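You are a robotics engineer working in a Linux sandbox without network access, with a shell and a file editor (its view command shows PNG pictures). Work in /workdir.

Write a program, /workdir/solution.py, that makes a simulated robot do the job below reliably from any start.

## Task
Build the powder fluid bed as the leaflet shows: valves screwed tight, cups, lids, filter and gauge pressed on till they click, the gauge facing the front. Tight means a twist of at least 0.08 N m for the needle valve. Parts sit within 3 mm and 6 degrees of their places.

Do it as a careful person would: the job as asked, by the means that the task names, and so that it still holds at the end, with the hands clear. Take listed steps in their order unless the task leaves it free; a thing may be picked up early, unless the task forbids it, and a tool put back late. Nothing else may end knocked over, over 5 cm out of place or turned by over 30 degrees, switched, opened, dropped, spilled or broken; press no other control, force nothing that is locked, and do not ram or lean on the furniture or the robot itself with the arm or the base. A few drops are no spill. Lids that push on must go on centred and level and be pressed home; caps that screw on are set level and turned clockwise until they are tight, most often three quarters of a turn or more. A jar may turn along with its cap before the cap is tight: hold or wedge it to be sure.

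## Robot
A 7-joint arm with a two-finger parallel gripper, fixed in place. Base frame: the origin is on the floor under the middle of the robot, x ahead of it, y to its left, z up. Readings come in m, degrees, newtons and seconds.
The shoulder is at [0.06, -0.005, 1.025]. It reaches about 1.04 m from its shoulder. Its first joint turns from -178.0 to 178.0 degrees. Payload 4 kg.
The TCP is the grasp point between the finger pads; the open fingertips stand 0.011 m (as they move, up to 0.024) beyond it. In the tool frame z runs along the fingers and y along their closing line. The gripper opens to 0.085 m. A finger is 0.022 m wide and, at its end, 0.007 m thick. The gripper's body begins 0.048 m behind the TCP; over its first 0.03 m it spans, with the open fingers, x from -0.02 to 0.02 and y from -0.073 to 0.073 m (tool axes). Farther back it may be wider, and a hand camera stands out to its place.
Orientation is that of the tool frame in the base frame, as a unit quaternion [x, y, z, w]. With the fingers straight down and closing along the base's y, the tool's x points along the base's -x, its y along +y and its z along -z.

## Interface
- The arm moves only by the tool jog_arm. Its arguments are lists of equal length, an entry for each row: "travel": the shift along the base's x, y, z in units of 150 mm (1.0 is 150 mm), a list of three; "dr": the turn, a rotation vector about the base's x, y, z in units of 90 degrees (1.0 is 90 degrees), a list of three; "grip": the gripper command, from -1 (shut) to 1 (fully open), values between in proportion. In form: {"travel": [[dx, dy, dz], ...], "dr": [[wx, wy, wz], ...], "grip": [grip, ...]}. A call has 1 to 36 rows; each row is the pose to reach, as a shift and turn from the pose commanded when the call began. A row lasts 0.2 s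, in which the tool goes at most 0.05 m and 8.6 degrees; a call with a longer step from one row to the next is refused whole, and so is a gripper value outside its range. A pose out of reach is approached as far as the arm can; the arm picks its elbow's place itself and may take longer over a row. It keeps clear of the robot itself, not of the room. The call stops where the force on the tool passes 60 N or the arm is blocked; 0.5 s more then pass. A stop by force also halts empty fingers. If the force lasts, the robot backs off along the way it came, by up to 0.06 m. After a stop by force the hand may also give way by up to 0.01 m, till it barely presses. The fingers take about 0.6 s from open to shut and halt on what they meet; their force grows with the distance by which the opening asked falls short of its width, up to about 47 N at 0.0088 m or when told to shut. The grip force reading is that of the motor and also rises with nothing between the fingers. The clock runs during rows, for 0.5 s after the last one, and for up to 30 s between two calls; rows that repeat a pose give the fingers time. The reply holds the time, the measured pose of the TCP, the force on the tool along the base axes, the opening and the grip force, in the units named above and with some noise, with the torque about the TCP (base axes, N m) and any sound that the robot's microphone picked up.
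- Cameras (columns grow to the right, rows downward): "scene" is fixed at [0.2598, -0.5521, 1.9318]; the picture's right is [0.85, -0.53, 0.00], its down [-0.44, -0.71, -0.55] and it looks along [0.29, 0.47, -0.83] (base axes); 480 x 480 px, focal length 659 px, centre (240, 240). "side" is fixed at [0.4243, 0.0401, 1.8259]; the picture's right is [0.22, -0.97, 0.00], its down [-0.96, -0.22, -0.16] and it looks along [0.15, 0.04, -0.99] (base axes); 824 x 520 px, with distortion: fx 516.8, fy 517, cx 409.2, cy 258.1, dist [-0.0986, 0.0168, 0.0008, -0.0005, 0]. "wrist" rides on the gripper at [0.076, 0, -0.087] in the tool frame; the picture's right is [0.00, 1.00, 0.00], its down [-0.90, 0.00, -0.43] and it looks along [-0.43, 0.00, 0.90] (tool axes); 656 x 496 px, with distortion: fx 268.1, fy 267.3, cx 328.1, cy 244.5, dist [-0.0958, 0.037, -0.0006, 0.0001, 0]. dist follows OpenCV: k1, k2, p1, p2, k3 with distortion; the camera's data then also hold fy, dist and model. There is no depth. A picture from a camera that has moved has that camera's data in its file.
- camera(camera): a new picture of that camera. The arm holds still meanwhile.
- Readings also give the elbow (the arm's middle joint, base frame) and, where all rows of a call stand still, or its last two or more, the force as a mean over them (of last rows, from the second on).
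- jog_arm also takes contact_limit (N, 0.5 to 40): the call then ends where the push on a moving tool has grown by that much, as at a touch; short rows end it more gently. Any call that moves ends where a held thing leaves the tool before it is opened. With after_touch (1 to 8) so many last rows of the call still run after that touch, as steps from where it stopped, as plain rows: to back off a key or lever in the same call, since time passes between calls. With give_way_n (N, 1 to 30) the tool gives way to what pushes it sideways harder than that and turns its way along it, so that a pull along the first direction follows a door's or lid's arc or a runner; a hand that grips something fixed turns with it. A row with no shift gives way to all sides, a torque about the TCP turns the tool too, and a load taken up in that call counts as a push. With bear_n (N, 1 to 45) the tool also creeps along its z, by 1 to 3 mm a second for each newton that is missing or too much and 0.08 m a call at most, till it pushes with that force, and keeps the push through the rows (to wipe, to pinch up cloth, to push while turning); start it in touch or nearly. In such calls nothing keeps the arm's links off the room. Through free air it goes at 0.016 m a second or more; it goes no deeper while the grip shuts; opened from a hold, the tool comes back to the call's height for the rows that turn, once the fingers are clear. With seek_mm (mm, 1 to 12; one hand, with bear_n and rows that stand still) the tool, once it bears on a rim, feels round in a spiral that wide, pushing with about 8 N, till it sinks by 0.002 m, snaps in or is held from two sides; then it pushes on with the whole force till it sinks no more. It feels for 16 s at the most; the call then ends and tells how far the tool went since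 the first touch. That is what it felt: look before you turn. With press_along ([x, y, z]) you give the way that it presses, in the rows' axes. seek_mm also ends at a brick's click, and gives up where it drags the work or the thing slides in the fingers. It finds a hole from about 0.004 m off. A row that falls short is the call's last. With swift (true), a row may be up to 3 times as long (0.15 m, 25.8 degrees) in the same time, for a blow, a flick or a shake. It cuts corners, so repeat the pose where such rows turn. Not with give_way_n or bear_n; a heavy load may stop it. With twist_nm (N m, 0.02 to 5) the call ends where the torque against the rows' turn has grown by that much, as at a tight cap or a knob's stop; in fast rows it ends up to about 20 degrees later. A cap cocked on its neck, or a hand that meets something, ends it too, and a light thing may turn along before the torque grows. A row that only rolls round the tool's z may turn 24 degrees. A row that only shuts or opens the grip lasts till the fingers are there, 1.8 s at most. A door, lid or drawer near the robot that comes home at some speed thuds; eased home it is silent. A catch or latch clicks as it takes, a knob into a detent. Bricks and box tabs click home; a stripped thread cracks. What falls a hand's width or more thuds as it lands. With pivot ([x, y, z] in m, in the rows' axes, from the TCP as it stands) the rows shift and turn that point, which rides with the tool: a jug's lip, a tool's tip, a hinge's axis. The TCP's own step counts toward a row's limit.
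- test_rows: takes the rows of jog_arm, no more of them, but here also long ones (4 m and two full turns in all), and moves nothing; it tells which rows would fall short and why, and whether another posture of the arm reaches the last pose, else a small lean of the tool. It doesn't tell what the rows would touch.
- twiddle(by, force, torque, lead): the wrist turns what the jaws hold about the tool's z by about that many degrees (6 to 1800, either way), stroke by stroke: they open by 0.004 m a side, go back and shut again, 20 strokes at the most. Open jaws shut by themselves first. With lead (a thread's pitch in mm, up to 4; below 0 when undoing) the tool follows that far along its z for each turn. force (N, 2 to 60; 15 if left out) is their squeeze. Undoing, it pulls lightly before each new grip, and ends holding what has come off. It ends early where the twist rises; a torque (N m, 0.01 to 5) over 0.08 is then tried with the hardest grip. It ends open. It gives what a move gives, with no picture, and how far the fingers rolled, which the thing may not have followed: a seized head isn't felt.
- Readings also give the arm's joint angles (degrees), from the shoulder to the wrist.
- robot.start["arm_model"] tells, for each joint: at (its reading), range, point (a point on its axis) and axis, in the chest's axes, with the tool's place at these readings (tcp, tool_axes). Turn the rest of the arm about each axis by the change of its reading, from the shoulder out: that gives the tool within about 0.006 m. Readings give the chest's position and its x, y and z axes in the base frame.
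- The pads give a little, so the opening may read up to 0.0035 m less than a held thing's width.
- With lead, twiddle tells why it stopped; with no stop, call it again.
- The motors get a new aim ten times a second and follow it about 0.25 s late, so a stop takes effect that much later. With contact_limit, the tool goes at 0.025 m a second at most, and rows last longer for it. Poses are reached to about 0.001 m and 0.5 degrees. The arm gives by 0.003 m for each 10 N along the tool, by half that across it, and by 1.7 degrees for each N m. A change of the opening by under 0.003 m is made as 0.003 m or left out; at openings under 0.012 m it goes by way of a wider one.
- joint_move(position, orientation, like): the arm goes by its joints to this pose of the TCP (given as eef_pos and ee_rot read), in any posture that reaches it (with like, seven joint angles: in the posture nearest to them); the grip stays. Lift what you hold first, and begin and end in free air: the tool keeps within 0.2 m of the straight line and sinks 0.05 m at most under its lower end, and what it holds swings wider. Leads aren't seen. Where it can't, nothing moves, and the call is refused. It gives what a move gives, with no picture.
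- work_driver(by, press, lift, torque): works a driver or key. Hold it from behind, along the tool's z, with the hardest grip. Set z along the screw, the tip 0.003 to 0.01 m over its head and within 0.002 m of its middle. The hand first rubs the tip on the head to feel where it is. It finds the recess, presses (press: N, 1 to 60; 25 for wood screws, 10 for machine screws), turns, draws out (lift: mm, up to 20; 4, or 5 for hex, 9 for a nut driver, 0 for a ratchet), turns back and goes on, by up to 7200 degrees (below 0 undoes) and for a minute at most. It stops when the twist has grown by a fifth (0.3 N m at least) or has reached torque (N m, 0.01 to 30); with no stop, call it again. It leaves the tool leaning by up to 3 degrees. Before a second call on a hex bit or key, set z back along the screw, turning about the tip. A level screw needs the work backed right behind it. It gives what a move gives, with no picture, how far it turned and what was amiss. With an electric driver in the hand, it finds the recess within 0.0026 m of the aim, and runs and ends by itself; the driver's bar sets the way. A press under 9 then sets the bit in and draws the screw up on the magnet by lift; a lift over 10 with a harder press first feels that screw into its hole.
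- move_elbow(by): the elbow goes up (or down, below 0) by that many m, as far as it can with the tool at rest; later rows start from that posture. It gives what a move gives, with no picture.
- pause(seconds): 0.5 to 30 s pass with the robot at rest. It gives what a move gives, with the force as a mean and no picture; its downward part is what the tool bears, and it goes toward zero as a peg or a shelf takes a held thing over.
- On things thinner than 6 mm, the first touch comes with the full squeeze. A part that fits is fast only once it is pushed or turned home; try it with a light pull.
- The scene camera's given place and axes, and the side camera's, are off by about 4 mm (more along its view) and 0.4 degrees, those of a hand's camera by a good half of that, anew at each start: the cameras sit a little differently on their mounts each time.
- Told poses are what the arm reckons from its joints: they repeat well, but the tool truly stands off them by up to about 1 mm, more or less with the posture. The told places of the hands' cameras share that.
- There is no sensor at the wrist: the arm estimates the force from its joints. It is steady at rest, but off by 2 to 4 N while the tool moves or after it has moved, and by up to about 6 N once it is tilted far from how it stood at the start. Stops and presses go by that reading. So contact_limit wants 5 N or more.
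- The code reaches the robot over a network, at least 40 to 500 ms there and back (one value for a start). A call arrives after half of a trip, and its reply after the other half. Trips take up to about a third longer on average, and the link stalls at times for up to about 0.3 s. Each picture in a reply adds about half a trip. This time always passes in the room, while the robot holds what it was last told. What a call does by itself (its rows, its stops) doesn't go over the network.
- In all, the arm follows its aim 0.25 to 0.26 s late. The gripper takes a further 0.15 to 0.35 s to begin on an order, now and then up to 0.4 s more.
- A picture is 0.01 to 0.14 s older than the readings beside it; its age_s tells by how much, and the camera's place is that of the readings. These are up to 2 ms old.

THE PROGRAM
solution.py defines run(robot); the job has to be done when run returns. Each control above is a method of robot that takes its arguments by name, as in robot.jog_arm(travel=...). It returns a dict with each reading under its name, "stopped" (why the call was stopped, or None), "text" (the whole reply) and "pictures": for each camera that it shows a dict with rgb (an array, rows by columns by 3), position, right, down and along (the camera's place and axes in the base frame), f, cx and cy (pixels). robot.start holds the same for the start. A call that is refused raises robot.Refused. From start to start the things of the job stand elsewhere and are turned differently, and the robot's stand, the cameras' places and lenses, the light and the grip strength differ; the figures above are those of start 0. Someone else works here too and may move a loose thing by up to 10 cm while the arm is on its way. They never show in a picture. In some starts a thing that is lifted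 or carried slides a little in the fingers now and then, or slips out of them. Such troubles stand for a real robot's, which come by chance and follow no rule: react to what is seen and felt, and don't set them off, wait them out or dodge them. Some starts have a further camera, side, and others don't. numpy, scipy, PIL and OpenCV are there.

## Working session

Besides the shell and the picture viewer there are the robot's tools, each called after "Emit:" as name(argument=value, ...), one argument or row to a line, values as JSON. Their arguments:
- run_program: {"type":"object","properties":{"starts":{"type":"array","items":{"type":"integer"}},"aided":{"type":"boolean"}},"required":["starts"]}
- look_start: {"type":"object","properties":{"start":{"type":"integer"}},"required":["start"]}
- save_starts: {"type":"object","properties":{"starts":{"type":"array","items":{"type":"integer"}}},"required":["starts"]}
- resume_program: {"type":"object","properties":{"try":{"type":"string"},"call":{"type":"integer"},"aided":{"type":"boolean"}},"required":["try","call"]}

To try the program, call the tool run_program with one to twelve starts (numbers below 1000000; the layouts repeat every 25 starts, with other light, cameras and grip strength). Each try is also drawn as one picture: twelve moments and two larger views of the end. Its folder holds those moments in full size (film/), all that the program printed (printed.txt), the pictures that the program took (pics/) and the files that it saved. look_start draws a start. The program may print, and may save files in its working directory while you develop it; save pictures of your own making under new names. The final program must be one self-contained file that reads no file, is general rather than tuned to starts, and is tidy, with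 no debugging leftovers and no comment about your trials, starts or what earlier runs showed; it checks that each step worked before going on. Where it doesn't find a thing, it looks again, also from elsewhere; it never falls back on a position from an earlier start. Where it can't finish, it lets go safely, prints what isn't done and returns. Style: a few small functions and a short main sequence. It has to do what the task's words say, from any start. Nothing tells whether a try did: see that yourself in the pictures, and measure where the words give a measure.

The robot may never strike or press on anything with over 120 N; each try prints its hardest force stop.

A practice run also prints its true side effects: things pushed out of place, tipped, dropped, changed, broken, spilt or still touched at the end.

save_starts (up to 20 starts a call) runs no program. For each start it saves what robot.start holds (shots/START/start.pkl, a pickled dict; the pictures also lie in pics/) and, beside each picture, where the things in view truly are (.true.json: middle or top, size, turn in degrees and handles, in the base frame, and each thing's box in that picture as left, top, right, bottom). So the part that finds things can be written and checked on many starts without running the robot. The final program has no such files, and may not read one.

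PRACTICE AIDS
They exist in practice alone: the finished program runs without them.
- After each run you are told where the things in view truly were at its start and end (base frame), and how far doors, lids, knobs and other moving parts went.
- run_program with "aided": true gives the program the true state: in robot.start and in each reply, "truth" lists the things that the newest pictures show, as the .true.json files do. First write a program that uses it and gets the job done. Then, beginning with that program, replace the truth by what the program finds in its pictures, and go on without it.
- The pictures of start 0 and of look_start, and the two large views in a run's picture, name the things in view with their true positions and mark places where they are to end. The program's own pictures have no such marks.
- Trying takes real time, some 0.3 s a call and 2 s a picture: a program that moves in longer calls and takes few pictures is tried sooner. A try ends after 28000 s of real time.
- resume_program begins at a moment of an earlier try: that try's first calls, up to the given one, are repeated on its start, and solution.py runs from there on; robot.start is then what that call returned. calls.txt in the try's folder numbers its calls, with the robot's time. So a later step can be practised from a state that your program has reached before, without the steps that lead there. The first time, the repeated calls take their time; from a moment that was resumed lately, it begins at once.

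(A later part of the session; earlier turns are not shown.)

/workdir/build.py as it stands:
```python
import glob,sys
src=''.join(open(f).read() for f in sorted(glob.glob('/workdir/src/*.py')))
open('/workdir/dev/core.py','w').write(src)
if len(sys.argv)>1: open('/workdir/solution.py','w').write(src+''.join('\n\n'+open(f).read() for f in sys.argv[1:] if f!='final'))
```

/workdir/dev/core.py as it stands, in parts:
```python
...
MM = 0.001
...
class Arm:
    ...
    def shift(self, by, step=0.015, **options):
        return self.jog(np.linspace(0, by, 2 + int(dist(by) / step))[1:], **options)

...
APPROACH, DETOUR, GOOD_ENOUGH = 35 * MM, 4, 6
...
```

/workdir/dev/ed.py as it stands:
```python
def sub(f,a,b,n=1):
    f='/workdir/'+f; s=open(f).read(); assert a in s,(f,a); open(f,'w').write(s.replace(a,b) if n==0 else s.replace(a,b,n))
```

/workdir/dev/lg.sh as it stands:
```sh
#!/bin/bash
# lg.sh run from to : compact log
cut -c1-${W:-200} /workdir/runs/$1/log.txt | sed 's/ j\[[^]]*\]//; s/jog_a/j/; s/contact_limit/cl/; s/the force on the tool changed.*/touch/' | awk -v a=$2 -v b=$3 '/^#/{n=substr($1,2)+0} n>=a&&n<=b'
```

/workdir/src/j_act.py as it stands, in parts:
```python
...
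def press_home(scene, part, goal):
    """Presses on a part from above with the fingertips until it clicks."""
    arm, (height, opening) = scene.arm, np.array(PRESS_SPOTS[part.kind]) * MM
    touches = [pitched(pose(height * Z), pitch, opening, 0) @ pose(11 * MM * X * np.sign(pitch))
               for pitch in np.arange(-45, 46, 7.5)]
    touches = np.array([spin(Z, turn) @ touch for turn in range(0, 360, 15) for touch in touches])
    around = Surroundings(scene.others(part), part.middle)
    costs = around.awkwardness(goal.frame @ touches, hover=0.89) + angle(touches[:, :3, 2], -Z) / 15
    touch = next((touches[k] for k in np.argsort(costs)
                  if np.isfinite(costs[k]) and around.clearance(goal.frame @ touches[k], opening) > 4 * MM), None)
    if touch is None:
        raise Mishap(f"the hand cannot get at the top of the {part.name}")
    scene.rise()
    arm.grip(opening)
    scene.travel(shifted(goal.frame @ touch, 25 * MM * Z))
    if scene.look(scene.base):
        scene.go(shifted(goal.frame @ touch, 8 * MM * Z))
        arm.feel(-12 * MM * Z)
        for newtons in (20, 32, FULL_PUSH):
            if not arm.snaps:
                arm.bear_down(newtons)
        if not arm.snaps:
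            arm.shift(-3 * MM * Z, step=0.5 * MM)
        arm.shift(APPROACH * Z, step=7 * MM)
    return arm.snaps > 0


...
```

```bash
cd /workdir; W=170 dev/lg.sh 013_start18 0 135
```

```text
#1 joint0 t9 p[520.5,-0.3,1050.3] F[-0.2,-1.1,-0.5] Tz0.1 w85.2  
#2 j16 t13 p[476.6,403.3,1030.1] F[0.8,-2.1,-0.4] Tz0.23 w85.2  
#3 pic 0
#4 j10 t16 p[597.3,217.4,1029.4] F[1.8,-0.1,0.1] Tz0.1 w85.2  
#5 pic 1
#6 j10 t19 p[639.9,0.1,1029.8] F[0.7,-1.6,0.4] Tz0.21 w85.2  
#7 pic 2
#8 j10 t22 p[597.2,-217.7,1029.9] F[1.2,-0.6,-0.7] Tz0.13 w85.2  
#9 pic 3
#10 j10 t25 p[477.4,-402.7,1030.3] F[-3.1,-1.8,-0.2] Tz0.23 w85.2  
#11 pic 4
#12 j6 t28 p[397.8,-326.2,1029.9] F[0.6,-1.0,0.1] Tz-0.14 w85.2  
#13 pic 5
#14 j8 t30 p[495.7,-175.5,1029.4] F[0.7,-1.1,-0.3] Tz0.04 w85.2  
#15 pic 6
#16 j8 t33 p[529.5,0.4,1030.1] F[-0.8,-3.2,0.5] Tz0.11 w85.2  
#17 pic 7
#18 j8 t36 p[495.5,176.4,1029.7] F[2.5,-1.3,-1.0] Tz0.11 w85.2  
#19 pic 8
#20 j8 t38 p[397.6,326.0,1030.3] F[1.9,-2.0,-1.1] Tz0.1 w85.2  
#21 pic 9
#22 j24 t61 p[579.3,96.3,895.2] F[0.7,0.7,-0.7] Tz-0.07 w85.2  
#23 pic 10
#24 j18 t65 p[579.4,95.9,895.4] F[0.5,-0.6,-1.9] Tz-0.09 w85.2  
#25 pic 11
#26 j18 t70 p[578.8,96.6,894.9] F[2.1,-0.8,-1.2] Tz-0.05 w85.2  
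#27 pic 12
SEARCH 48s mount [1.9 0.1 0.1]
    rack board [559.8, -277.7, 753.7] [0.8, 0.65, 0.77] 
    cup board [534.1, 374.6, 749.0] [0.83, 0.81, 0.75] 
    filter [651.4, -288.8, 787.7] [0.9, 0.71, 1.0] err[-0.6, 0.2, -0.3] tilt 0/0
    gauge [597.7, -361.4, 786.9] [0.89, 0.78, 1.0] err[-1.3, 0.6, -0.1] tilt 0/0
    valve [469.5, -285.9, 772.5] [1.0, 0.79, 1.0] err[-0.5, 1.1, 0.5] tilt 0/0
    disc [464.5, 439.4, 761.5] [0.93, 0.9, 1.0] err[-1.5, 0.4, -1.5] tilt 0/0
    valve [505.1, -237.2, 773.1] [1.0, 0.8, 1.0] err[-0.9, 0.8, 1.1] tilt 0/0
    disc [466.2, 372.9, 762.5] [0.91, 0.86, 1.0] err[-0.8, -0.1, -0.5] tilt 0/0
    valve [540.8, -188.1, 773.4] [0.99, 0.73, 1.0] err[-0.2, 1.9, 1.4] tilt 0/0
    disc [468.0, 306.9, 762.6] [0.95, 0.88, 1.0] err[-1.0, -0.1, -0.4] tilt 0/0
    purple cup [603.9, 316.4, 788.9] [0.93, 0.81, 1.0] err[-1.1, 0.4, 0.9] tilt 0/0
    purple lid [561.5, -279.3, 764.7] [0.93, 0.93, 1.0] err[-0.5, 0.7, -0.3] tilt 0/0
    orange cup [601.0, 436.9, 787.4] [0.91, 0.8, 1.0] err[-1.0, 0.9, -0.6] tilt 0/0
    orange lid [522.3, -332.7, 765.4] [0.95, 0.98, 1.0] err[-0.7, 0.3, 0.4] tilt 0/0
    green cup [542.4, 375.4, 787.7] [0.91, 0.82, 1.0] err[-0.6, 0.4, -0.3] tilt 0/0
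    green lid [600.6, -226.1, 764.4] [0.95, 0.99, 1.0] err[-0.4, -0.1, -0.6] tilt 0/0
PLAN 0.3s cost 0.0 valve [540.8, -188.1, 773.4] pitch 0 w25 open 41 holdcost 0.0 -> base [643.0, 115.0, 766.0] tilt 0
#28 j1 t101 p[578.8,96.7,895.1] F[2.0,-0.9,-1.3] Tz-0.05 w85.2  
#29 j2 t103 p[578.9,96.7,895.1] F[2.1,-0.9,-1.2] Tz-0.05 w40.8  
#30 j23 t108 p[541.5,-188.5,863.5] F[-0.4,0.4,-0.7] Tz-0.12 w40.8  
#31 pic 13
   track orange lid [522.3, -332.7, 765.4] moved 0.1 agr [0.74, 0.37, 1.0] err[-0.7, 0.3, 0.4] tilt 0/0
  look True 0.7s valve [540.4, -188.7, 773.1] err[-0.6, 1.3, 1.1] tilt 0/0
#32 j1 t110 p[540.2,-188.4,834.3] F[1.3,-0.8,0.2] Tz-0.08 w40.8  
#33 pic 14
   track orange lid [522.3, -332.7, 765.4] moved 0.1 agr [0.8, 0.38, 1.0] err[-0.7, 0.3, 0.4] tilt 0/0
  look True 0.7s valve [540.5, -188.9, 773.0] err[-0.5, 1.1, 1.0] tilt 0/0
#34 j1 t112 p[540.8,-189.1,834.9] F[1.0,-0.8,-0.7] Tz0.0 w40.8  
#35 j9 t115 p[540.3,-188.9,799.5] F[1.6,-0.5,-1.7] Tz-0.01 w40.8 {'cl': 6} 
#36 j2 t116 p[540.7,-189.0,800.4] F[1.6,-1.0,-1.0] Tz-0.07 w25.7  
#37 j5 t118 p[540.3,-188.9,820.7] F[-1.0,-0.8,-1.8] Tz-0.12 w25.7  
TAKE True
#38 j14 t122 p[642.4,115.1,885.2] F[-1.8,-0.6,-1.1] Tz-0.02 w25.7  
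#39 pic 15
  hold valve shift(tool) [-0.1, -0.5, 1.0] rot [0.1, 0.0, -0.0] [0.91, 0.98, 0.95] err[-0.9, 0.7, -0.2] tilt 0/1
  look True 0.5s base [578.0, 94.7, 765.0] err[-1.0, 0.7, -0.0] tilt 0/0
#40 j2 t123 p[643.4,114.6,831.8] F[-0.6,-0.1,-0.4] Tz0.07 w25.7  
#41 pic 16
  hold valve shift(tool) [-0.9, -0.2, 0.7] rot [-0.1, 1.9, 0.0] [0.93, 0.99, 0.95] err[-1.7, 1.0, -0.3] tilt 2/0
  look True 0.4s base [577.7, 94.8, 765.3] err[-1.3, 0.8, 0.3] tilt 0/0
#42 j1 t125 p[644.8,114.8,829.4] F[-0.6,0.4,-0.6] Tz0.06 w25.7  
#43 j5 t127 p[643.5,114.7,815.7] F[1.2,-0.9,-0.5] Tz0.04 w25.2 {'cl': 6} ['stopped in row 5: touch
LOWER valve True gap [-1.1, -0.1, 3.3] lean 2 roll -0
#44 j2 t128 p[645.0,114.8,815.4] F[-0.2,-1.1,-0.4] Tz0.0 w42.0  
#45 j6 t130 p[645.8,115.1,850.8] F[-0.2,-1.4,-1.5] Tz-0.05 w42.0  
#46 pic 17
  look True 0.4s valve [642.7, 115.2, 787.3] err[-1.3, 0.2, 0.3] tilt 0/0
SITS True valve [-0.1, -0.2, 4.0] 0
STROKE 0.1s pitch 0 sweep 280
#47 j1 t132 p[645.6,115.0,863.4] F[1.6,-3.0,-1.5] Tz-0.03 w42.0  
#48 j2 t134 p[645.7,114.9,863.4] F[1.7,-3.1,-1.3] Tz-0.02 w36.7  
#49 j24 t139 p[642.7,114.9,851.2] F[0.0,-1.0,0.2] Tz-0.01 w36.7  
#50 pic 18
  look True 0.5s base [578.3, 94.6, 765.0] err[-0.7, 0.6, 0.0] tilt 0/0
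#51 j1 t141 p[643.9,115.3,851.0] F[0.2,-0.2,-1.6] Tz0.0 w36.7  
#52 j9 t143 p[643.3,115.5,815.8] F[1.0,-0.7,0.1] Tz0.08 w36.7 {'cl': 6} 
#53 j1 t144 p[643.3,115.4,816.1] F[1.9,-1.1,-0.4] Tz0.04 w36.7  
#54 j2 t146 p[643.2,114.9,816.6] F[2.4,0.2,0.0] Tz0.04 w25.2  
#55 j35 t153 p[643.8,114.1,815.5] F[2.9,-4.4,-0.3] Tz-0.12 w25.2 {'twist_nm': 0.2} 
#56 j2 t155 p[643.4,114.7,815.4] F[0.8,-2.4,-0.5] Tz-0.1 w36.7  
#57 j24 t160 p[643.3,114.6,815.0] F[1.1,0.2,-0.3] Tz0.08 w36.7  
#58 j17 t164 p[643.5,115.0,814.7] F[0.4,-1.6,-0.6] Tz-0.03 w36.7  
#59 j2 t166 p[643.4,114.7,814.6] F[0.3,-2.4,-0.4] Tz0.0 w25.7  
#60 j35 t176 p[643.9,114.4,813.7] F[-0.2,-3.3,0.0] Tz-0.03 w25.7 {'twist_nm': 0.2} 
#61 j2 t178 p[643.2,115.6,813.8] F[0.3,-1.6,-0.7] Tz-0.08 w37.2  
#62 j24 t183 p[642.7,115.6,814.2] F[0.5,-0.5,-0.1] Tz0.04 w37.2  
#63 j17 t188 p[643.2,115.1,814.3] F[-0.2,-1.0,0.3] Tz0.03 w37.2  
#64 j2 t189 p[643.2,114.8,814.4] F[-0.6,-2.0,0.2] Tz0.04 w25.9  
#65 j35 t197 p[643.5,114.0,813.8] F[3.1,-3.5,-1.6] Tz0.06 w25.9 {'twist_nm': 0.2} 
#66 j2 t198 p[642.9,115.1,813.2] F[0.5,0.5,-0.1] Tz0.05 w37.7  
#67 j24 t204 p[643.9,115.0,813.2] F[1.8,-0.5,0.4] Tz0.01 w37.7  
#68 j17 t208 p[643.4,115.0,812.6] F[1.6,-0.9,-0.1] Tz-0.03 w37.7  
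#69 j2 t209 p[643.4,114.8,813.0] F[1.7,-1.3,0.0] Tz-0.06 w25.2  
#70 j36 t221 p[644.5,114.8,812.5] F[3.7,-0.6,-0.4] Tz0.14 w25.2 {'twist_nm': 0.2} 
#71 j2 t223 p[644.5,114.8,812.5] F[-1.0,-0.9,-0.9] Tz0.12 w36.7  
#72 j1 t224 p[642.7,114.6,813.0] F[0.2,-1.0,-1.7] Tz0.05 w36.7  
#73 j2 t225 p[642.6,114.1,812.7] F[0.7,-3.6,0.2] Tz0.03 w25.2  
#74 j34 t232 p[643.4,116.8,812.3] F[0.6,-1.7,-0.6] Tz-0.12 w25.7 {'twist_nm': 0.2} ['stopped in row 26: the torque grew by the amount asked;
#75 j2 t234 p[643.4,116.8,812.3] F[-0.2,-0.7,-0.7] Tz-0.04 w36.7  
#76 j1 t235 p[643.1,114.5,812.4] F[1.0,-0.9,-0.6] Tz-0.05 w36.7  
#77 j2 t236 p[643.9,114.5,811.9] F[1.8,-1.5,-0.4] Tz-0.02 w25.7  
#78 j10 t237 p[643.9,114.9,811.9] F[1.8,1.0,-0.5] Tz-0.1 w25.7 {'twist_nm': 0.2} ['stopped in row 3: the torque grew by the amount asked; th
#79 j2 t239 p[643.7,114.4,811.8] F[1.3,0.1,-0.6] Tz-0.04 w37.2  
#80 j6 t241 p[643.9,114.8,847.2] F[1.3,-1.4,-1.0] Tz0.01 w37.2  
SCREW_TIGHT True
ATTACH valve
PLAN 0.1s cost 0.0 valve [505.1, -237.2, 773.1] pitch 0 w25 open 41 holdcost 0.0 -> base [563.0, 142.0, 766.0] tilt 0
#81 j1 t242 p[643.6,114.7,863.8] F[0.5,-0.8,-0.2] Tz0.03 w37.2  
#82 j2 t243 p[643.7,114.6,863.9] F[0.3,-0.9,0.0] Tz0.03 w41.3  
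#83 j16 t247 p[505.1,-237.6,863.5] F[1.0,-0.9,-0.2] Tz0.01 w41.3  
#84 pic 19
  look True 0.6s valve [505.0, -237.4, 772.8] err[-1.0, 0.6, 0.8] tilt 0/0
#85 j1 t249 p[505.0,-237.4,834.5] F[0.9,-0.4,0.5] Tz-0.02 w41.3  
#86 pic 20
  look True 0.6s valve [504.9, -237.5, 772.4] err[-1.1, 0.5, 0.4] tilt 0/0
#87 j1 t250 p[504.8,-237.6,835.0] F[0.6,-0.7,0.2] Tz-0.02 w41.3  
#88 j9 t253 p[504.7,-237.6,798.8] F[0.9,-0.6,0.1] Tz0.05 w41.3 {'cl': 6} 
#89 j2 t255 p[504.6,-237.7,800.2] F[0.4,-1.2,0.3] Tz0.03 w25.7  
#90 j5 t256 p[505.2,-238.1,820.0] F[1.2,-0.4,-1.2] Tz-0.03 w25.7  
TAKE True
#91 j16 t260 p[562.5,142.7,885.5] F[1.5,-1.3,-2.0] Tz-0.03 w25.7  
#92 pic 21
  hold valve shift(tool) [-0.2, -0.4, 0.9] rot [0.0, 0.1, -0.0] [0.92, 1.0, 0.95] err[-1.7, 0.9, -0.3] tilt 0/0
  look True 0.6s base [578.1, 94.5, 769.9] err[-0.9, 0.5, -0.1] tilt 0/0
#93 j2 t262 p[563.1,141.4,831.2] F[0.9,-1.0,-0.8] Tz0.01 w25.7  
#94 pic 22
  hold valve shift(tool) [-0.1, -0.3, 0.1] rot [0.0, 1.7, -0.0] [0.94, 0.97, 0.93] err[-1.4, 0.9, -0.7] tilt 2/1
  look True 0.6s base [578.2, 95.0, 770.5] err[-0.8, 1.0, 0.5] tilt 0/0
#95 j1 t264 p[564.2,142.4,829.2] F[1.4,-0.3,-0.3] Tz0.03 w25.7  
#96 j5 t266 p[563.3,141.8,815.2] F[-0.4,-1.5,-0.2] Tz0.07 w25.7 {'cl': 6} ['stopped in row 5: touch
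LOWER valve True gap [-0.7, -0.2, 2.9] lean 2 roll 4
#97 j2 t267 p[563.3,141.7,815.2] F[-0.2,-1.5,-0.7] Tz0.05 w42.0  
#98 j6 t269 p[564.5,142.3,850.1] F[-0.2,-0.6,-1.8] Tz-0.07 w42.0  
#99 pic 23
  look True 0.4s valve [562.7, 142.4, 787.8] err[-1.3, 0.4, 0.8] tilt 0/0
SITS True valve [-0.1, -0.0, 4.4] 0
STROKE 0.0s pitch 0 sweep 280
#100 j1 t271 p[564.7,143.2,864.7] F[1.6,-2.2,-1.5] Tz-0.12 w42.0  
#101 j2 t272 p[564.4,142.2,863.4] F[1.1,-2.7,-1.5] Tz-0.09 w37.2  
#102 j24 t278 p[563.3,141.7,864.3] F[0.0,-0.9,-0.1] Tz-0.06 w37.2  
#103 j1 t279 p[562.7,142.8,851.1] F[0.6,-0.4,-0.6] Tz0.04 w37.2  
#104 pic 24
  look True 0.6s base [578.5, 94.7, 769.9] err[-0.5, 0.7, -0.1] tilt 0/0
#105 j1 t280 p[562.9,142.7,851.5] F[0.6,-0.4,-0.8] Tz0.04 w37.2  
#106 j9 t283 p[563.0,142.5,816.0] F[1.6,-0.8,-0.2] Tz-0.07 w37.2 {'cl': 6} 
#107 j1 t284 p[563.2,142.4,816.5] F[1.6,-0.8,-0.3] Tz-0.07 w37.2  
#108 j2 t285 p[563.1,142.0,816.3] F[1.3,-1.3,-0.1] Tz-0.11 w25.7  
#109 j35 t297 p[563.6,141.3,815.5] F[1.5,-2.1,2.2] Tz0.1 w25.7 {'twist_nm': 0.2} 
#110 j2 t299 p[563.6,141.2,815.5] F[0.2,0.1,-1.0] Tz0.08 w37.2  
#111 j24 t305 p[563.5,143.2,814.2] F[0.2,-1.4,-1.3] Tz0.05 w37.2  
#112 j18 t309 p[563.4,142.3,814.3] F[0.8,-1.0,-0.2] Tz0.04 w37.2  
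#113 j2 t311 p[563.0,142.0,815.4] F[-0.5,-2.8,0.4] Tz0.01 w25.9  
#114 j35 t319 p[563.6,141.4,814.3] F[-0.4,-3.8,2.9] Tz-0.02 w25.9 {'twist_nm': 0.2} 
#115 j2 t321 p[563.5,141.3,814.3] F[-0.4,-1.6,-0.1] Tz-0.01 w37.7  
#116 j24 t326 p[563.3,142.9,813.4] F[1.5,-0.1,0.0] Tz0.01 w37.7  
#117 j18 t330 p[563.1,143.0,813.4] F[1.0,0.2,-0.2] Tz0.03 w37.7  
#118 j2 t332 p[562.8,142.1,813.8] F[0.9,-2.3,1.3] Tz0.06 w25.7  
#119 j35 t340 p[563.4,141.0,812.8] F[3.0,-3.8,-0.6] Tz0.17 w25.2 {'twist_nm': 0.2} 
#120 j2 t341 p[563.2,142.3,813.0] F[1.3,-1.8,-0.4] Tz0.17 w36.7  
#121 j24 t347 p[563.4,142.8,812.8] F[1.5,-0.3,0.8] Tz-0.07 w36.7  
#122 j17 t351 p[563.2,142.5,812.9] F[0.1,-0.2,0.8] Tz-0.06 w36.7  
#123 j2 t352 p[563.0,141.9,812.9] F[-0.4,-2.0,1.5] Tz-0.04 w25.7  
#124 j36 t362 p[564.8,142.3,812.5] F[3.5,-2.9,0.2] Tz0.04 w25.7 {'twist_nm': 0.2} 
#125 j2 t364 p[564.8,142.2,812.5] F[-0.2,-1.2,0.0] Tz0.03 w37.2  
#126 j1 t365 p[562.2,143.8,812.2] F[-0.1,-0.3,-0.4] Tz-0.03 w37.2  
#127 j2 t367 p[563.3,141.6,812.8] F[0.4,-2.9,0.3] Tz-0.04 w25.7  
#128 j34 t374 p[563.2,143.1,812.5] F[3.4,-2.1,0.0] Tz-0.15 w25.2 {'twist_nm': 0.2} ['stopped in row 26: the torque grew by the amount asked;
#129 j2 t376 p[563.2,143.0,812.4] F[2.4,-2.1,0.3] Tz-0.03 w36.7  
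#130 j24 t382 p[563.3,141.6,811.2] F[-0.3,-1.3,0.2] Tz0.09 w36.7  
#131 j12 t384 p[563.4,141.6,812.4] F[1.9,-1.8,-1.5] Tz0.05 w36.7  
#132 j2 t386 p[563.3,141.8,812.4] F[2.1,-1.8,-1.3] Tz0.07 w25.2  
#133 j36 t387 p[563.2,141.9,812.4] F[0.1,-1.9,-1.3] Tz-0.02 w25.2 {'twist_nm': 0.2} ['stopped in row 3: the torque grew by the amount asked;
#134 j2 t389 p[563.2,141.9,812.4] F[0.0,-2.1,-1.4] Tz0.08 w36.7  
#135 j6 t391 p[563.7,141.5,848.0] F[1.1,-1.1,-0.3] Tz0.02 w36.7  
SCREW_TIGHT True
ATTACH valve
PLAN 0.0s cost 0.0 valve [469.5, -285.9, 772.5] pitch 0 w25 open 41 holdcost 0.0 -> base [483.0, 170.0, 766.0] tilt 0
```

```bash
cd /workdir; W=170 dev/lg.sh 013_start18 186 400 | grep -v '^#.* pic' | awk '!/^#/ || /\{/ || /stopped/' 
```

```text
#187 j10 t528 p[483.2,170.8,812.4] F[1.0,0.2,0.2] Tz-0.08 w25.7 {'twist_nm': 0.2} ['stopped in row 2: the torque grew by the amount asked; 
SCREW_TIGHT True
ATTACH valve
PLAN 2.3s cost 1.3 disc [466.2, 372.9, 762.5] pitch 0 w33 open 49 holdcost 0.6 -> base [621.0, 48.0, 786.0] tilt 0
  look True 0.5s disc [466.2, 372.8, 762.4] err[-0.8, -0.2, -0.6] tilt 0/0
   track cup board [534.1, 374.6, 749.0] moved 0.9 agr [0.44, 0.77, 0.51] err[-0.9, 0.6, -0.0] tilt 0/0
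  look True 0.5s disc [466.3, 372.9, 762.6] err[-0.7, -0.1, -0.4] tilt 0/0
#197 j9 t547 p[465.9,372.9,787.2] F[-1.0,-1.0,0.6] Tz0.0 w49.2 {'cl': 6} 
TAKE True
  hold disc shift(tool) [-0.2, -0.8, 0.3] rot [0.0, -2.3, 0.0] [0.88, 0.79, 0.96] err[-0.9, 0.8, -0.8] tilt 2/0
  look True 0.5s base [578.5, 94.9, 770.3] err[-0.5, 0.9, 0.3] tilt 0/0
  hold disc shift(tool) [-0.9, -0.2, 0.6] rot [-0.1, -0.7, -0.0] [0.93, 0.82, 0.93] err[-1.3, 1.0, -1.7] tilt 1/2
  look True 0.5s base [578.1, 95.0, 770.4] err[-0.9, 1.0, 0.4] tilt 0/0
#205 j3 t560 p[620.3,47.8,816.8] F[-0.8,-3.5,0.5] Tz0.06 w33.6 {'cl': 6} ['stopped in row 3: touch
LOWER disc True gap [-0.1, 0.1, -0.4] lean 3 roll -6
  look True 0.4s disc [621.5, 49.1, 792.5] err[0.5, 1.1, 1.5] tilt 0/0
SITS True disc [-0.9, -0.7, 1.2] 0
ATTACH disc
PLAN 1.3s cost 1.3 disc [468.0, 306.9, 762.6] pitch 0 w33 open 49 holdcost 0.6 -> base [540.0, 76.0, 786.0] tilt 0
  look True 0.5s disc [468.0, 306.9, 762.5] err[-1.0, -0.1, -0.5] tilt 0/0
  look True 0.4s disc [468.0, 306.8, 762.7] err[-1.0, -0.2, -0.3] tilt 0/0
#216 j9 t577 p[468.1,306.4,786.4] F[-0.5,-0.4,-0.1] Tz-0.04 w49.9 {'cl': 6} 
TAKE True
  hold disc shift(tool) [-0.0, -1.0, 0.8] rot [-0.1, -2.1, -0.0] [0.86, 0.73, 0.95] err[-1.3, 1.0, -1.0] tilt 2/1
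  look True 0.5s base [578.4, 95.2, 770.1] err[-0.6, 1.2, 0.1] tilt 0/0
  hold disc shift(tool) [-0.9, 0.3, 0.4] rot [0.1, -0.9, 0.0] [0.94, 0.8, 0.95] err[-1.7, 0.5, -2.2] tilt 1/2
  look True 0.5s base [578.4, 95.0, 770.0] err[-0.6, 1.0, -0.0] tilt 0/0
#224 j3 t588 p[539.6,75.1,815.7] F[-1.0,-2.1,2.1] Tz-0.03 w34.1 {'cl': 6} 
LOWER disc True gap [-0.4, -0.5, -0.9] lean 3 roll -2
  look True 0.4s disc [541.8, 76.4, 792.5] err[-0.2, 0.4, 1.5] tilt 0/0
SITS True disc [-1.4, -0.6, 1.6] 0
ATTACH disc
PLAN 0.7s cost 1.3 disc [464.5, 439.4, 761.5] pitch 0 w33 open 49 holdcost 0.6 -> base [460.0, 104.0, 786.0] tilt 0
  look True 0.5s disc [464.6, 438.9, 762.4] err[-1.4, -0.1, -0.6] tilt 0/0
  look True 0.5s disc [464.4, 438.8, 762.4] err[-1.6, -0.2, -0.6] tilt 0/0
#235 j9 t604 p[464.1,438.0,786.4] F[1.3,-0.8,-0.8] Tz-0.02 w50.4 {'cl': 6} 
TAKE True
  hold disc shift(tool) [-0.4, -0.7, 0.3] rot [-0.2, -2.5, -0.0] [0.86, 0.74, 0.93] err[-1.6, 0.2, -1.1] tilt 3/0
  look True 0.5s base [578.7, 95.2, 770.1] err[-0.3, 1.2, 0.1] tilt 0/0
  hold disc shift(tool) [-0.8, 0.0, 0.3] rot [-0.1, -0.6, -0.0] [0.92, 0.78, 0.93] err[-1.3, 0.1, -1.3] tilt 1/2
  look True 0.3s base [578.5, 95.1, 770.1] err[-0.5, 1.1, 0.1] tilt 0/0
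#243 j3 t616 p[459.4,102.9,814.7] F[-0.2,-0.4,-0.1] Tz-0.03 w34.1 {'cl': 6} ['stopped in row 3: touch
LOWER disc True gap [-0.6, -0.2, -1.2] lean 3 roll 3
  look True 0.5s disc [461.6, 104.3, 792.6] err[0.6, 0.3, 1.6] tilt 0/0
SITS True disc [-1.4, -0.9, 1.6] 0
ATTACH disc
PLAN 1.7s cost 0.0 green cup [542.4, 375.4, 787.7] pitch 0 w49 open 65 holdcost 0.0 -> base [460.0, 104.0, 774.0] tilt 0
  look True 0.5s green cup [542.4, 374.9, 788.0] err[-0.6, -0.1, 0.0] tilt 0/0
  look True 0.5s green cup [542.3, 374.7, 787.9] err[-0.7, -0.3, -0.1] tilt 0/0
#254 j9 t634 p[542.5,374.8,815.2] F[-0.1,-1.6,0.4] Tz0.0 w65.3 {'cl': 6} 
TAKE True
  hold green cup shift(tool) [-0.7, -0.9, -0.9] rot [-0.1, 0.2, 0.0] [0.71, 0.97, 0.95] err[-1.7, 0.6, 0.4] tilt 0/0
  look True 1.4s base [578.3, 95.0, 770.4] err[-0.7, 1.0, 0.4] tilt 0/0
  hold green cup shift(tool) [0.6, 0.1, 0.4] rot [-0.0, -0.0, 0.0] [0.74, 0.93, 0.95] err[-1.1, 0.3, -0.3] tilt 0/0
  look True 1.4s base [578.5, 95.1, 770.3] err[-0.5, 1.1, 0.3] tilt 0/0
#262 j6 t648 p[460.5,103.7,838.8] F[0.9,-1.1,1.9] Tz0.0 w48.5 {'cl': 6} ['stopped in row 6: touch
LOWER green cup True gap [0.1, 0.5, 1.9] lean 0 roll 3
#263 j10 t651 p[460.8,102.9,838.2] F[-1.8,-1.1,21.3] Tz0.0 w48.5 {'bear_n': 22, 'give_way_n': 3} 
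  look True 0.4s green cup [460.1, 103.8, 811.5] err[-0.9, 0.8, -0.5] tilt 0/0
SITS True green cup [-0.2, 0.2, 1.2] 0
  look True 0.6s base [578.3, 95.1, 770.2] err[-0.7, 1.1, 0.2] tilt 0/0
#272 j4 t663 p[460.0,104.3,870.5] F[0.4,-1.4,0.0] Tz-0.05 w39.6 {'cl': 6} ['stopped in row 4: touch
#273 j10 t666 p[460.2,104.1,869.2] F[-2.0,-1.7,19.5] Tz-0.05 w37.2 {'bear_n': 20, 'give_way_n': 3} ['heard: snap']
#274 j6 t667 p[457.8,103.9,877.4] F[0.1,-1.5,-1.7] Tz-0.11 w39.1  ['stopped in row 4: the held thing left the tool; the commanded pose is ']
PRESS_HOME True
ATTACH green cup
PLAN 0.0s cost 0.0 purple cup [603.9, 316.4, 788.9] pitch 0 w49 open 65 holdcost 0.0 -> base [621.0, 49.0, 774.0] tilt 0
  look True 0.5s purple cup [603.9, 316.7, 788.5] err[-1.1, 0.7, 0.5] tilt 0/0
  look True 0.5s purple cup [603.9, 316.7, 788.4] err[-1.1, 0.7, 0.4] tilt 0/0
#282 j9 t678 p[604.1,316.6,815.2] F[-0.1,-1.4,-0.1] Tz0.03 w65.3 {'cl': 6} 
TAKE True
  hold purple cup shift(tool) [-0.7, -0.8, 0.4] rot [-0.1, 0.2, 0.0] [0.7, 0.9, 0.97] err[-1.3, 0.9, 0.2] tilt 0/0
   track rack board [559.8, -277.7, 753.7] moved 0.4 agr [0.91, 0.37, 0.68] 
  look True 1.6s base [578.6, 95.0, 793.2] err[-0.4, 1.0, 0.2] tilt 0/0
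  hold purple cup shift(tool) [-0.7, 0.1, 0.3] rot [-0.0, -0.1, 0.0] [0.73, 0.91, 0.98] err[-1.0, 0.6, 0.0] tilt 0/0
  look True 1.3s base [578.1, 95.0, 793.2] err[-0.9, 1.0, 0.2] tilt 0/0
#290 j6 t693 p[622.1,48.3,840.0] F[-0.5,-3.4,0.7] Tz0.07 w48.7 {'cl': 6} ['stopped in row 6: touch
LOWER purple cup True gap [0.2, 0.0, 1.4] lean 0 roll -6
#291 j10 t696 p[622.2,48.2,839.7] F[-3.3,-3.0,20.9] Tz0.07 w48.7 {'bear_n': 22, 'give_way_n': 3} 
  look True 0.6s purple cup [620.8, 48.8, 811.3] err[-1.2, 0.8, -0.7] tilt 0/0
SITS True purple cup [-0.4, -0.2, 1.1] 0
   track rack board [559.8, -277.7, 753.7] moved 0.3 agr [0.81, 0.29, 0.5] 
  look True 0.6s base [578.3, 94.9, 793.1] err[-0.7, 0.9, 0.1] tilt 0/0
#300 j4 t708 p[621.2,49.0,870.5] F[0.4,-1.7,1.3] Tz0.05 w39.6 {'cl': 6} ['stopped in row 4: touch
#301 j10 t710 p[621.7,48.8,870.4] F[-0.7,-1.9,18.8] Tz-0.01 w36.5 {'bear_n': 20, 'give_way_n': 3} 
#302 j10 t713 p[621.4,48.8,869.4] F[-3.4,-1.9,32.7] Tz-0.03 w36.7 {'bear_n': 32, 'give_way_n': 3} ['heard: snap']
#303 j6 t714 p[616.2,49.1,874.6] F[0.6,0.1,-0.5] Tz-0.05 w39.6  ['stopped in row 5: the held thing left the tool; the commanded pose is ']
PRESS_HOME True
ATTACH purple cup
PLAN 0.0s cost 0.1 orange cup [601.0, 436.9, 787.4] pitch 7 w49 open 65 holdcost 0.0 -> base [540.0, 76.0, 774.0] tilt 0
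   track orange cup [601.0, 436.9, 787.4] moved inf agr [0.15, 0.0, 1.0] 
  look False 0.3s orange cup NONE 
TAKE False
SEARCH 1s mount [1.9 0.1 0.1]
    orange cup [515.6, 431.3, 788.8] [0.88, 0.75, 1.0] err[-0.4, 0.3, 0.8] tilt 0/0
PLAN 0.0s cost 0.0 orange cup [515.6, 431.3, 788.8] pitch 0 w49 open 65 holdcost 0.0 -> base [540.0, 76.0, 774.0] tilt 0
  look True 0.3s orange cup [515.4, 431.3, 788.5] err[-0.6, 0.3, 0.5] tilt 0/0
  look True 0.4s orange cup [515.2, 431.0, 788.0] err[-0.8, -0.0, -0.0] tilt 0/0
#321 j9 t744 p[515.2,431.0,814.9] F[0.2,-1.9,-0.2] Tz-0.06 w65.5 {'cl': 6} 
TAKE True
#324 j16 t751 p[526.1,275.7,925.0] F[-0.8,-0.9,0.2] Tz-0.02 w31.2  ['heard: thud', 'stopped in row 9: the held thing left the tool; the command
RECOVER Mishap('the arm was stopped on its way')
SEARCH 0s mount [1.9 0.1 0.1]
    orange cup NONE  
SEARCH 1s mount [1.9 0.1 0.1]
    orange cup [773.3, 619.1, 764.6] [0.9, 0.86, 1.0] err[-1.7, 1.1, -0.4] tilt 92/91
PLAN 0.5s cost inf
RECOVER Mishap('no way to grip the orange cup')
PLAN 0.5s cost inf
RECOVER Mishap('no way to grip the orange cup')
PLAN 0.5s cost inf
RECOVER Mishap('no way to grip the orange cup')
PLAN 0.5s cost inf
RECOVER Mishap('no way to grip the orange cup')
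PLAN 0.5s cost inf
RECOVER Mishap('no way to grip the orange cup')
CPU 113 {'search': 49, 'sits_at': 0, 'next_move': 9, 'track': 16, 'look': 28, 'take': 10, 'measure_hold': 4, 'lower': 0, 'stroke_for': 0, 'screw_tight': 3, 'attach': 0, '
```

```bash
cd /workdir; cat runs/013_start18/printed.txt; W=330 dev/lg.sh 013_start18 272 275;  W=330 dev/lg.sh 013_start18 321 335; ls runs/013_start18 | grep -v pkl
```

```text
Trying again: the arm was stopped on its way.
Trying again: no way to grip the orange cup.
Trying again: no way to grip the orange cup.
Trying again: no way to grip the orange cup.
Trying again: no way to grip the orange cup.
Trying again: no way to grip the orange cup.
Not done: orange cup, purple lid, orange lid, green lid, filter, gauge
cpu 113 calls 371 t 824.1
#272 j4 t663 p[460.0,104.3,870.5] F[0.4,-1.4,0.0] Tz-0.05 w39.6 {'cl': 6} ['stopped in row 4: touch
#273 j10 t666 p[460.2,104.1,869.2] F[-2.0,-1.7,19.5] Tz-0.05 w37.2 {'bear_n': 20, 'give_way_n': 3} ['heard: snap']
#274 j6 t667 p[457.8,103.9,877.4] F[0.1,-1.5,-1.7] Tz-0.11 w39.1  ['stopped in row 4: the held thing left the tool; the commanded pose is ']
PRESS_HOME True
ATTACH green cup
PLAN 0.0s cost 0.0 purple cup [603.9, 316.4, 788.9] pitch 0 w49 open 65 holdcost 0.0 -> base [621.0, 49.0, 774.0] tilt 0
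#275 j1 t668 p[457.4,103.7,885.1] F[0.3,-0.7,-0.7] Tz-0.1 w39.1  
#321 j9 t744 p[515.2,431.0,814.9] F[0.2,-1.9,-0.2] Tz-0.06 w65.5 {'cl': 6} 
#322 j2 t747 p[515.2,431.1,815.0] F[0.0,-1.9,-0.6] Tz-0.08 w48.7  
#323 j5 t748 p[514.9,430.7,834.8] F[-1.5,-1.4,-2.2] Tz-0.14 w48.7  
TAKE True
#324 j16 t751 p[526.1,275.7,925.0] F[-0.8,-0.9,0.2] Tz-0.02 w31.2  ['heard: thud', 'stopped in row 9: the held thing left the tool; the commanded pose is ']
RECOVER Mishap('the arm was stopped on its way')
#325 j5 t752 p[526.7,275.9,945.3] F[-0.4,-1.2,-1.7] Tz-0.02 w0.0  
#326 j2 t754 p[526.6,275.7,945.3] F[-0.4,-1.1,-1.6] Tz-0.03 w61.2  
#327 j5 t756 p[526.5,276.3,980.9] F[-0.7,-2.1,-0.9] Tz0.03 w61.2  
#328 j1 t757 p[526.3,276.2,980.1] F[-0.7,-2.2,-0.9] Tz0.02 w61.2  
#329 joint0 t759 p[519.9,-0.3,1050.4] F[0.3,-1.4,-1.7] Tz-0.05 w61.2  
#330 j17 t763 p[526.8,276.4,979.3] F[0.0,-2.9,-1.4] Tz0.0 w61.2  
#331 pic 64
#332 j12 t766 p[527.0,275.9,979.5] F[0.5,-2.2,-0.3] Tz-0.08 w61.2  
#333 pic 65
#334 j12 t770 p[526.9,275.7,980.1] F[0.6,-0.9,-1.5] Tz-0.02 w61.2  
#335 pic 66
SEARCH 0s mount [1.9 0.1 0.1]
    orange cup NONE  
calls.txt
film
film.png
log.txt
pics
printed.txt
solution.py
```

View /workdir/runs/013_start18/film.png

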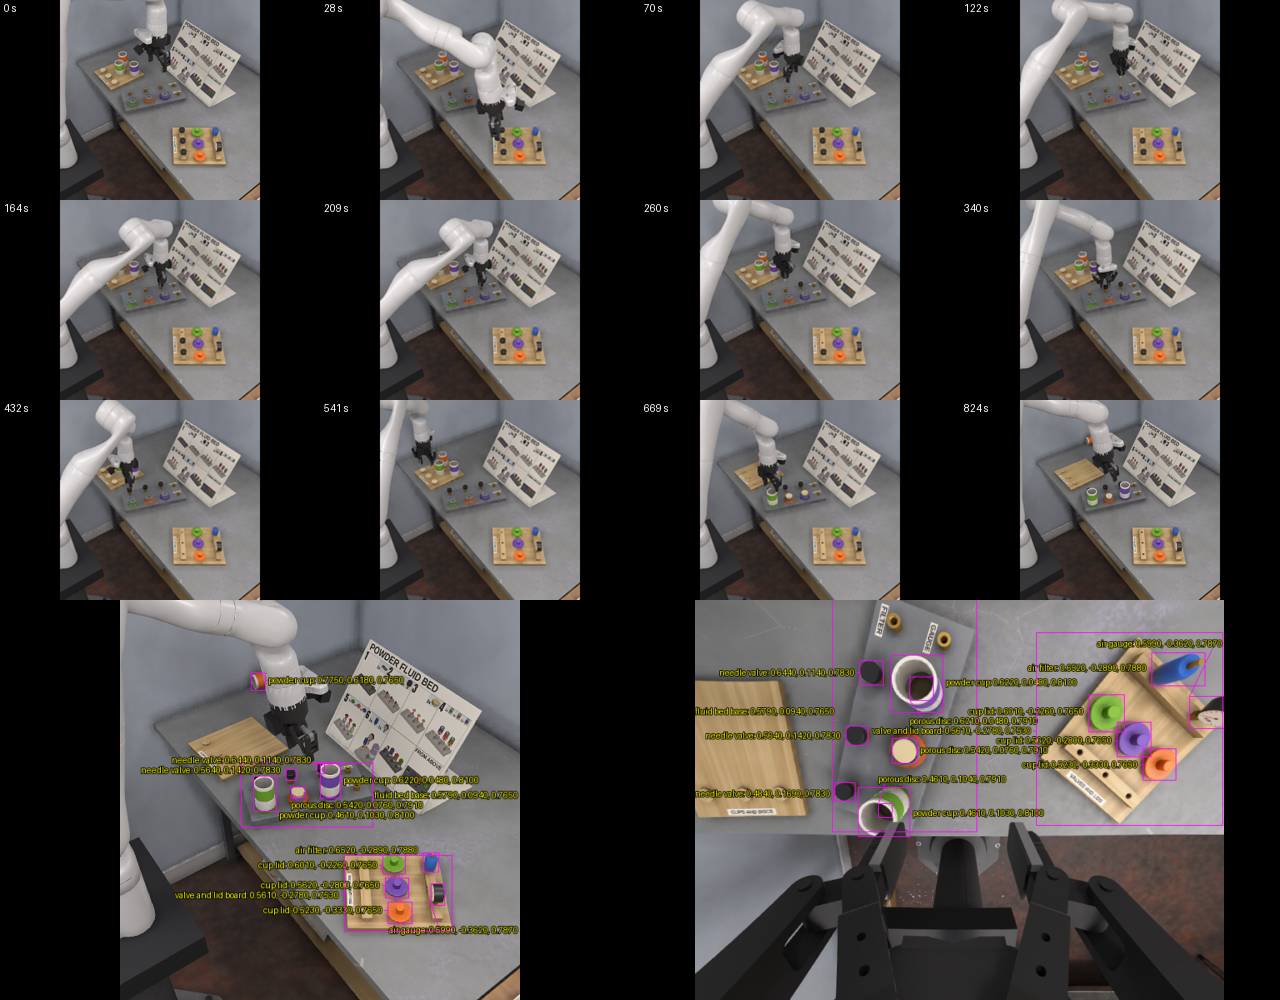

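```bash
cd /workdir; tail -1 runs/013_start18/log.txt; cat > /tmp/e.py <<'E'
import sys; sys.path.insert(0,'/workdir/dev')
from ed import sub
sub('src/j_act.py','''        arm.shift(APPROACH * Z, step=7 * MM)
    return arm.snaps > 0''','''        arm.opening += 3 * MM
        arm.shift(APPROACH * Z, step=7 * MM)
    return arm.snaps > 0''')
E
python3 /tmp/e.py; python3 build.py dev/hook.py dev/hook2.py; free -m
```

```text
CPU 113 {'search': 49, 'sits_at': 0, 'next_move': 9, 'track': 16, 'look': 28, 'take': 10, 'measure_hold': 4, 'lower': 0, 'stroke_for': 0, 'screw_tight': 3, 'attach': 0, 'press_home': 1, 'recover': 0} rss 714
               total        used        free      shared  buff/cache   available
Mem:            3984         284        3785          13          78        3700
Swap:              0           0           0
```

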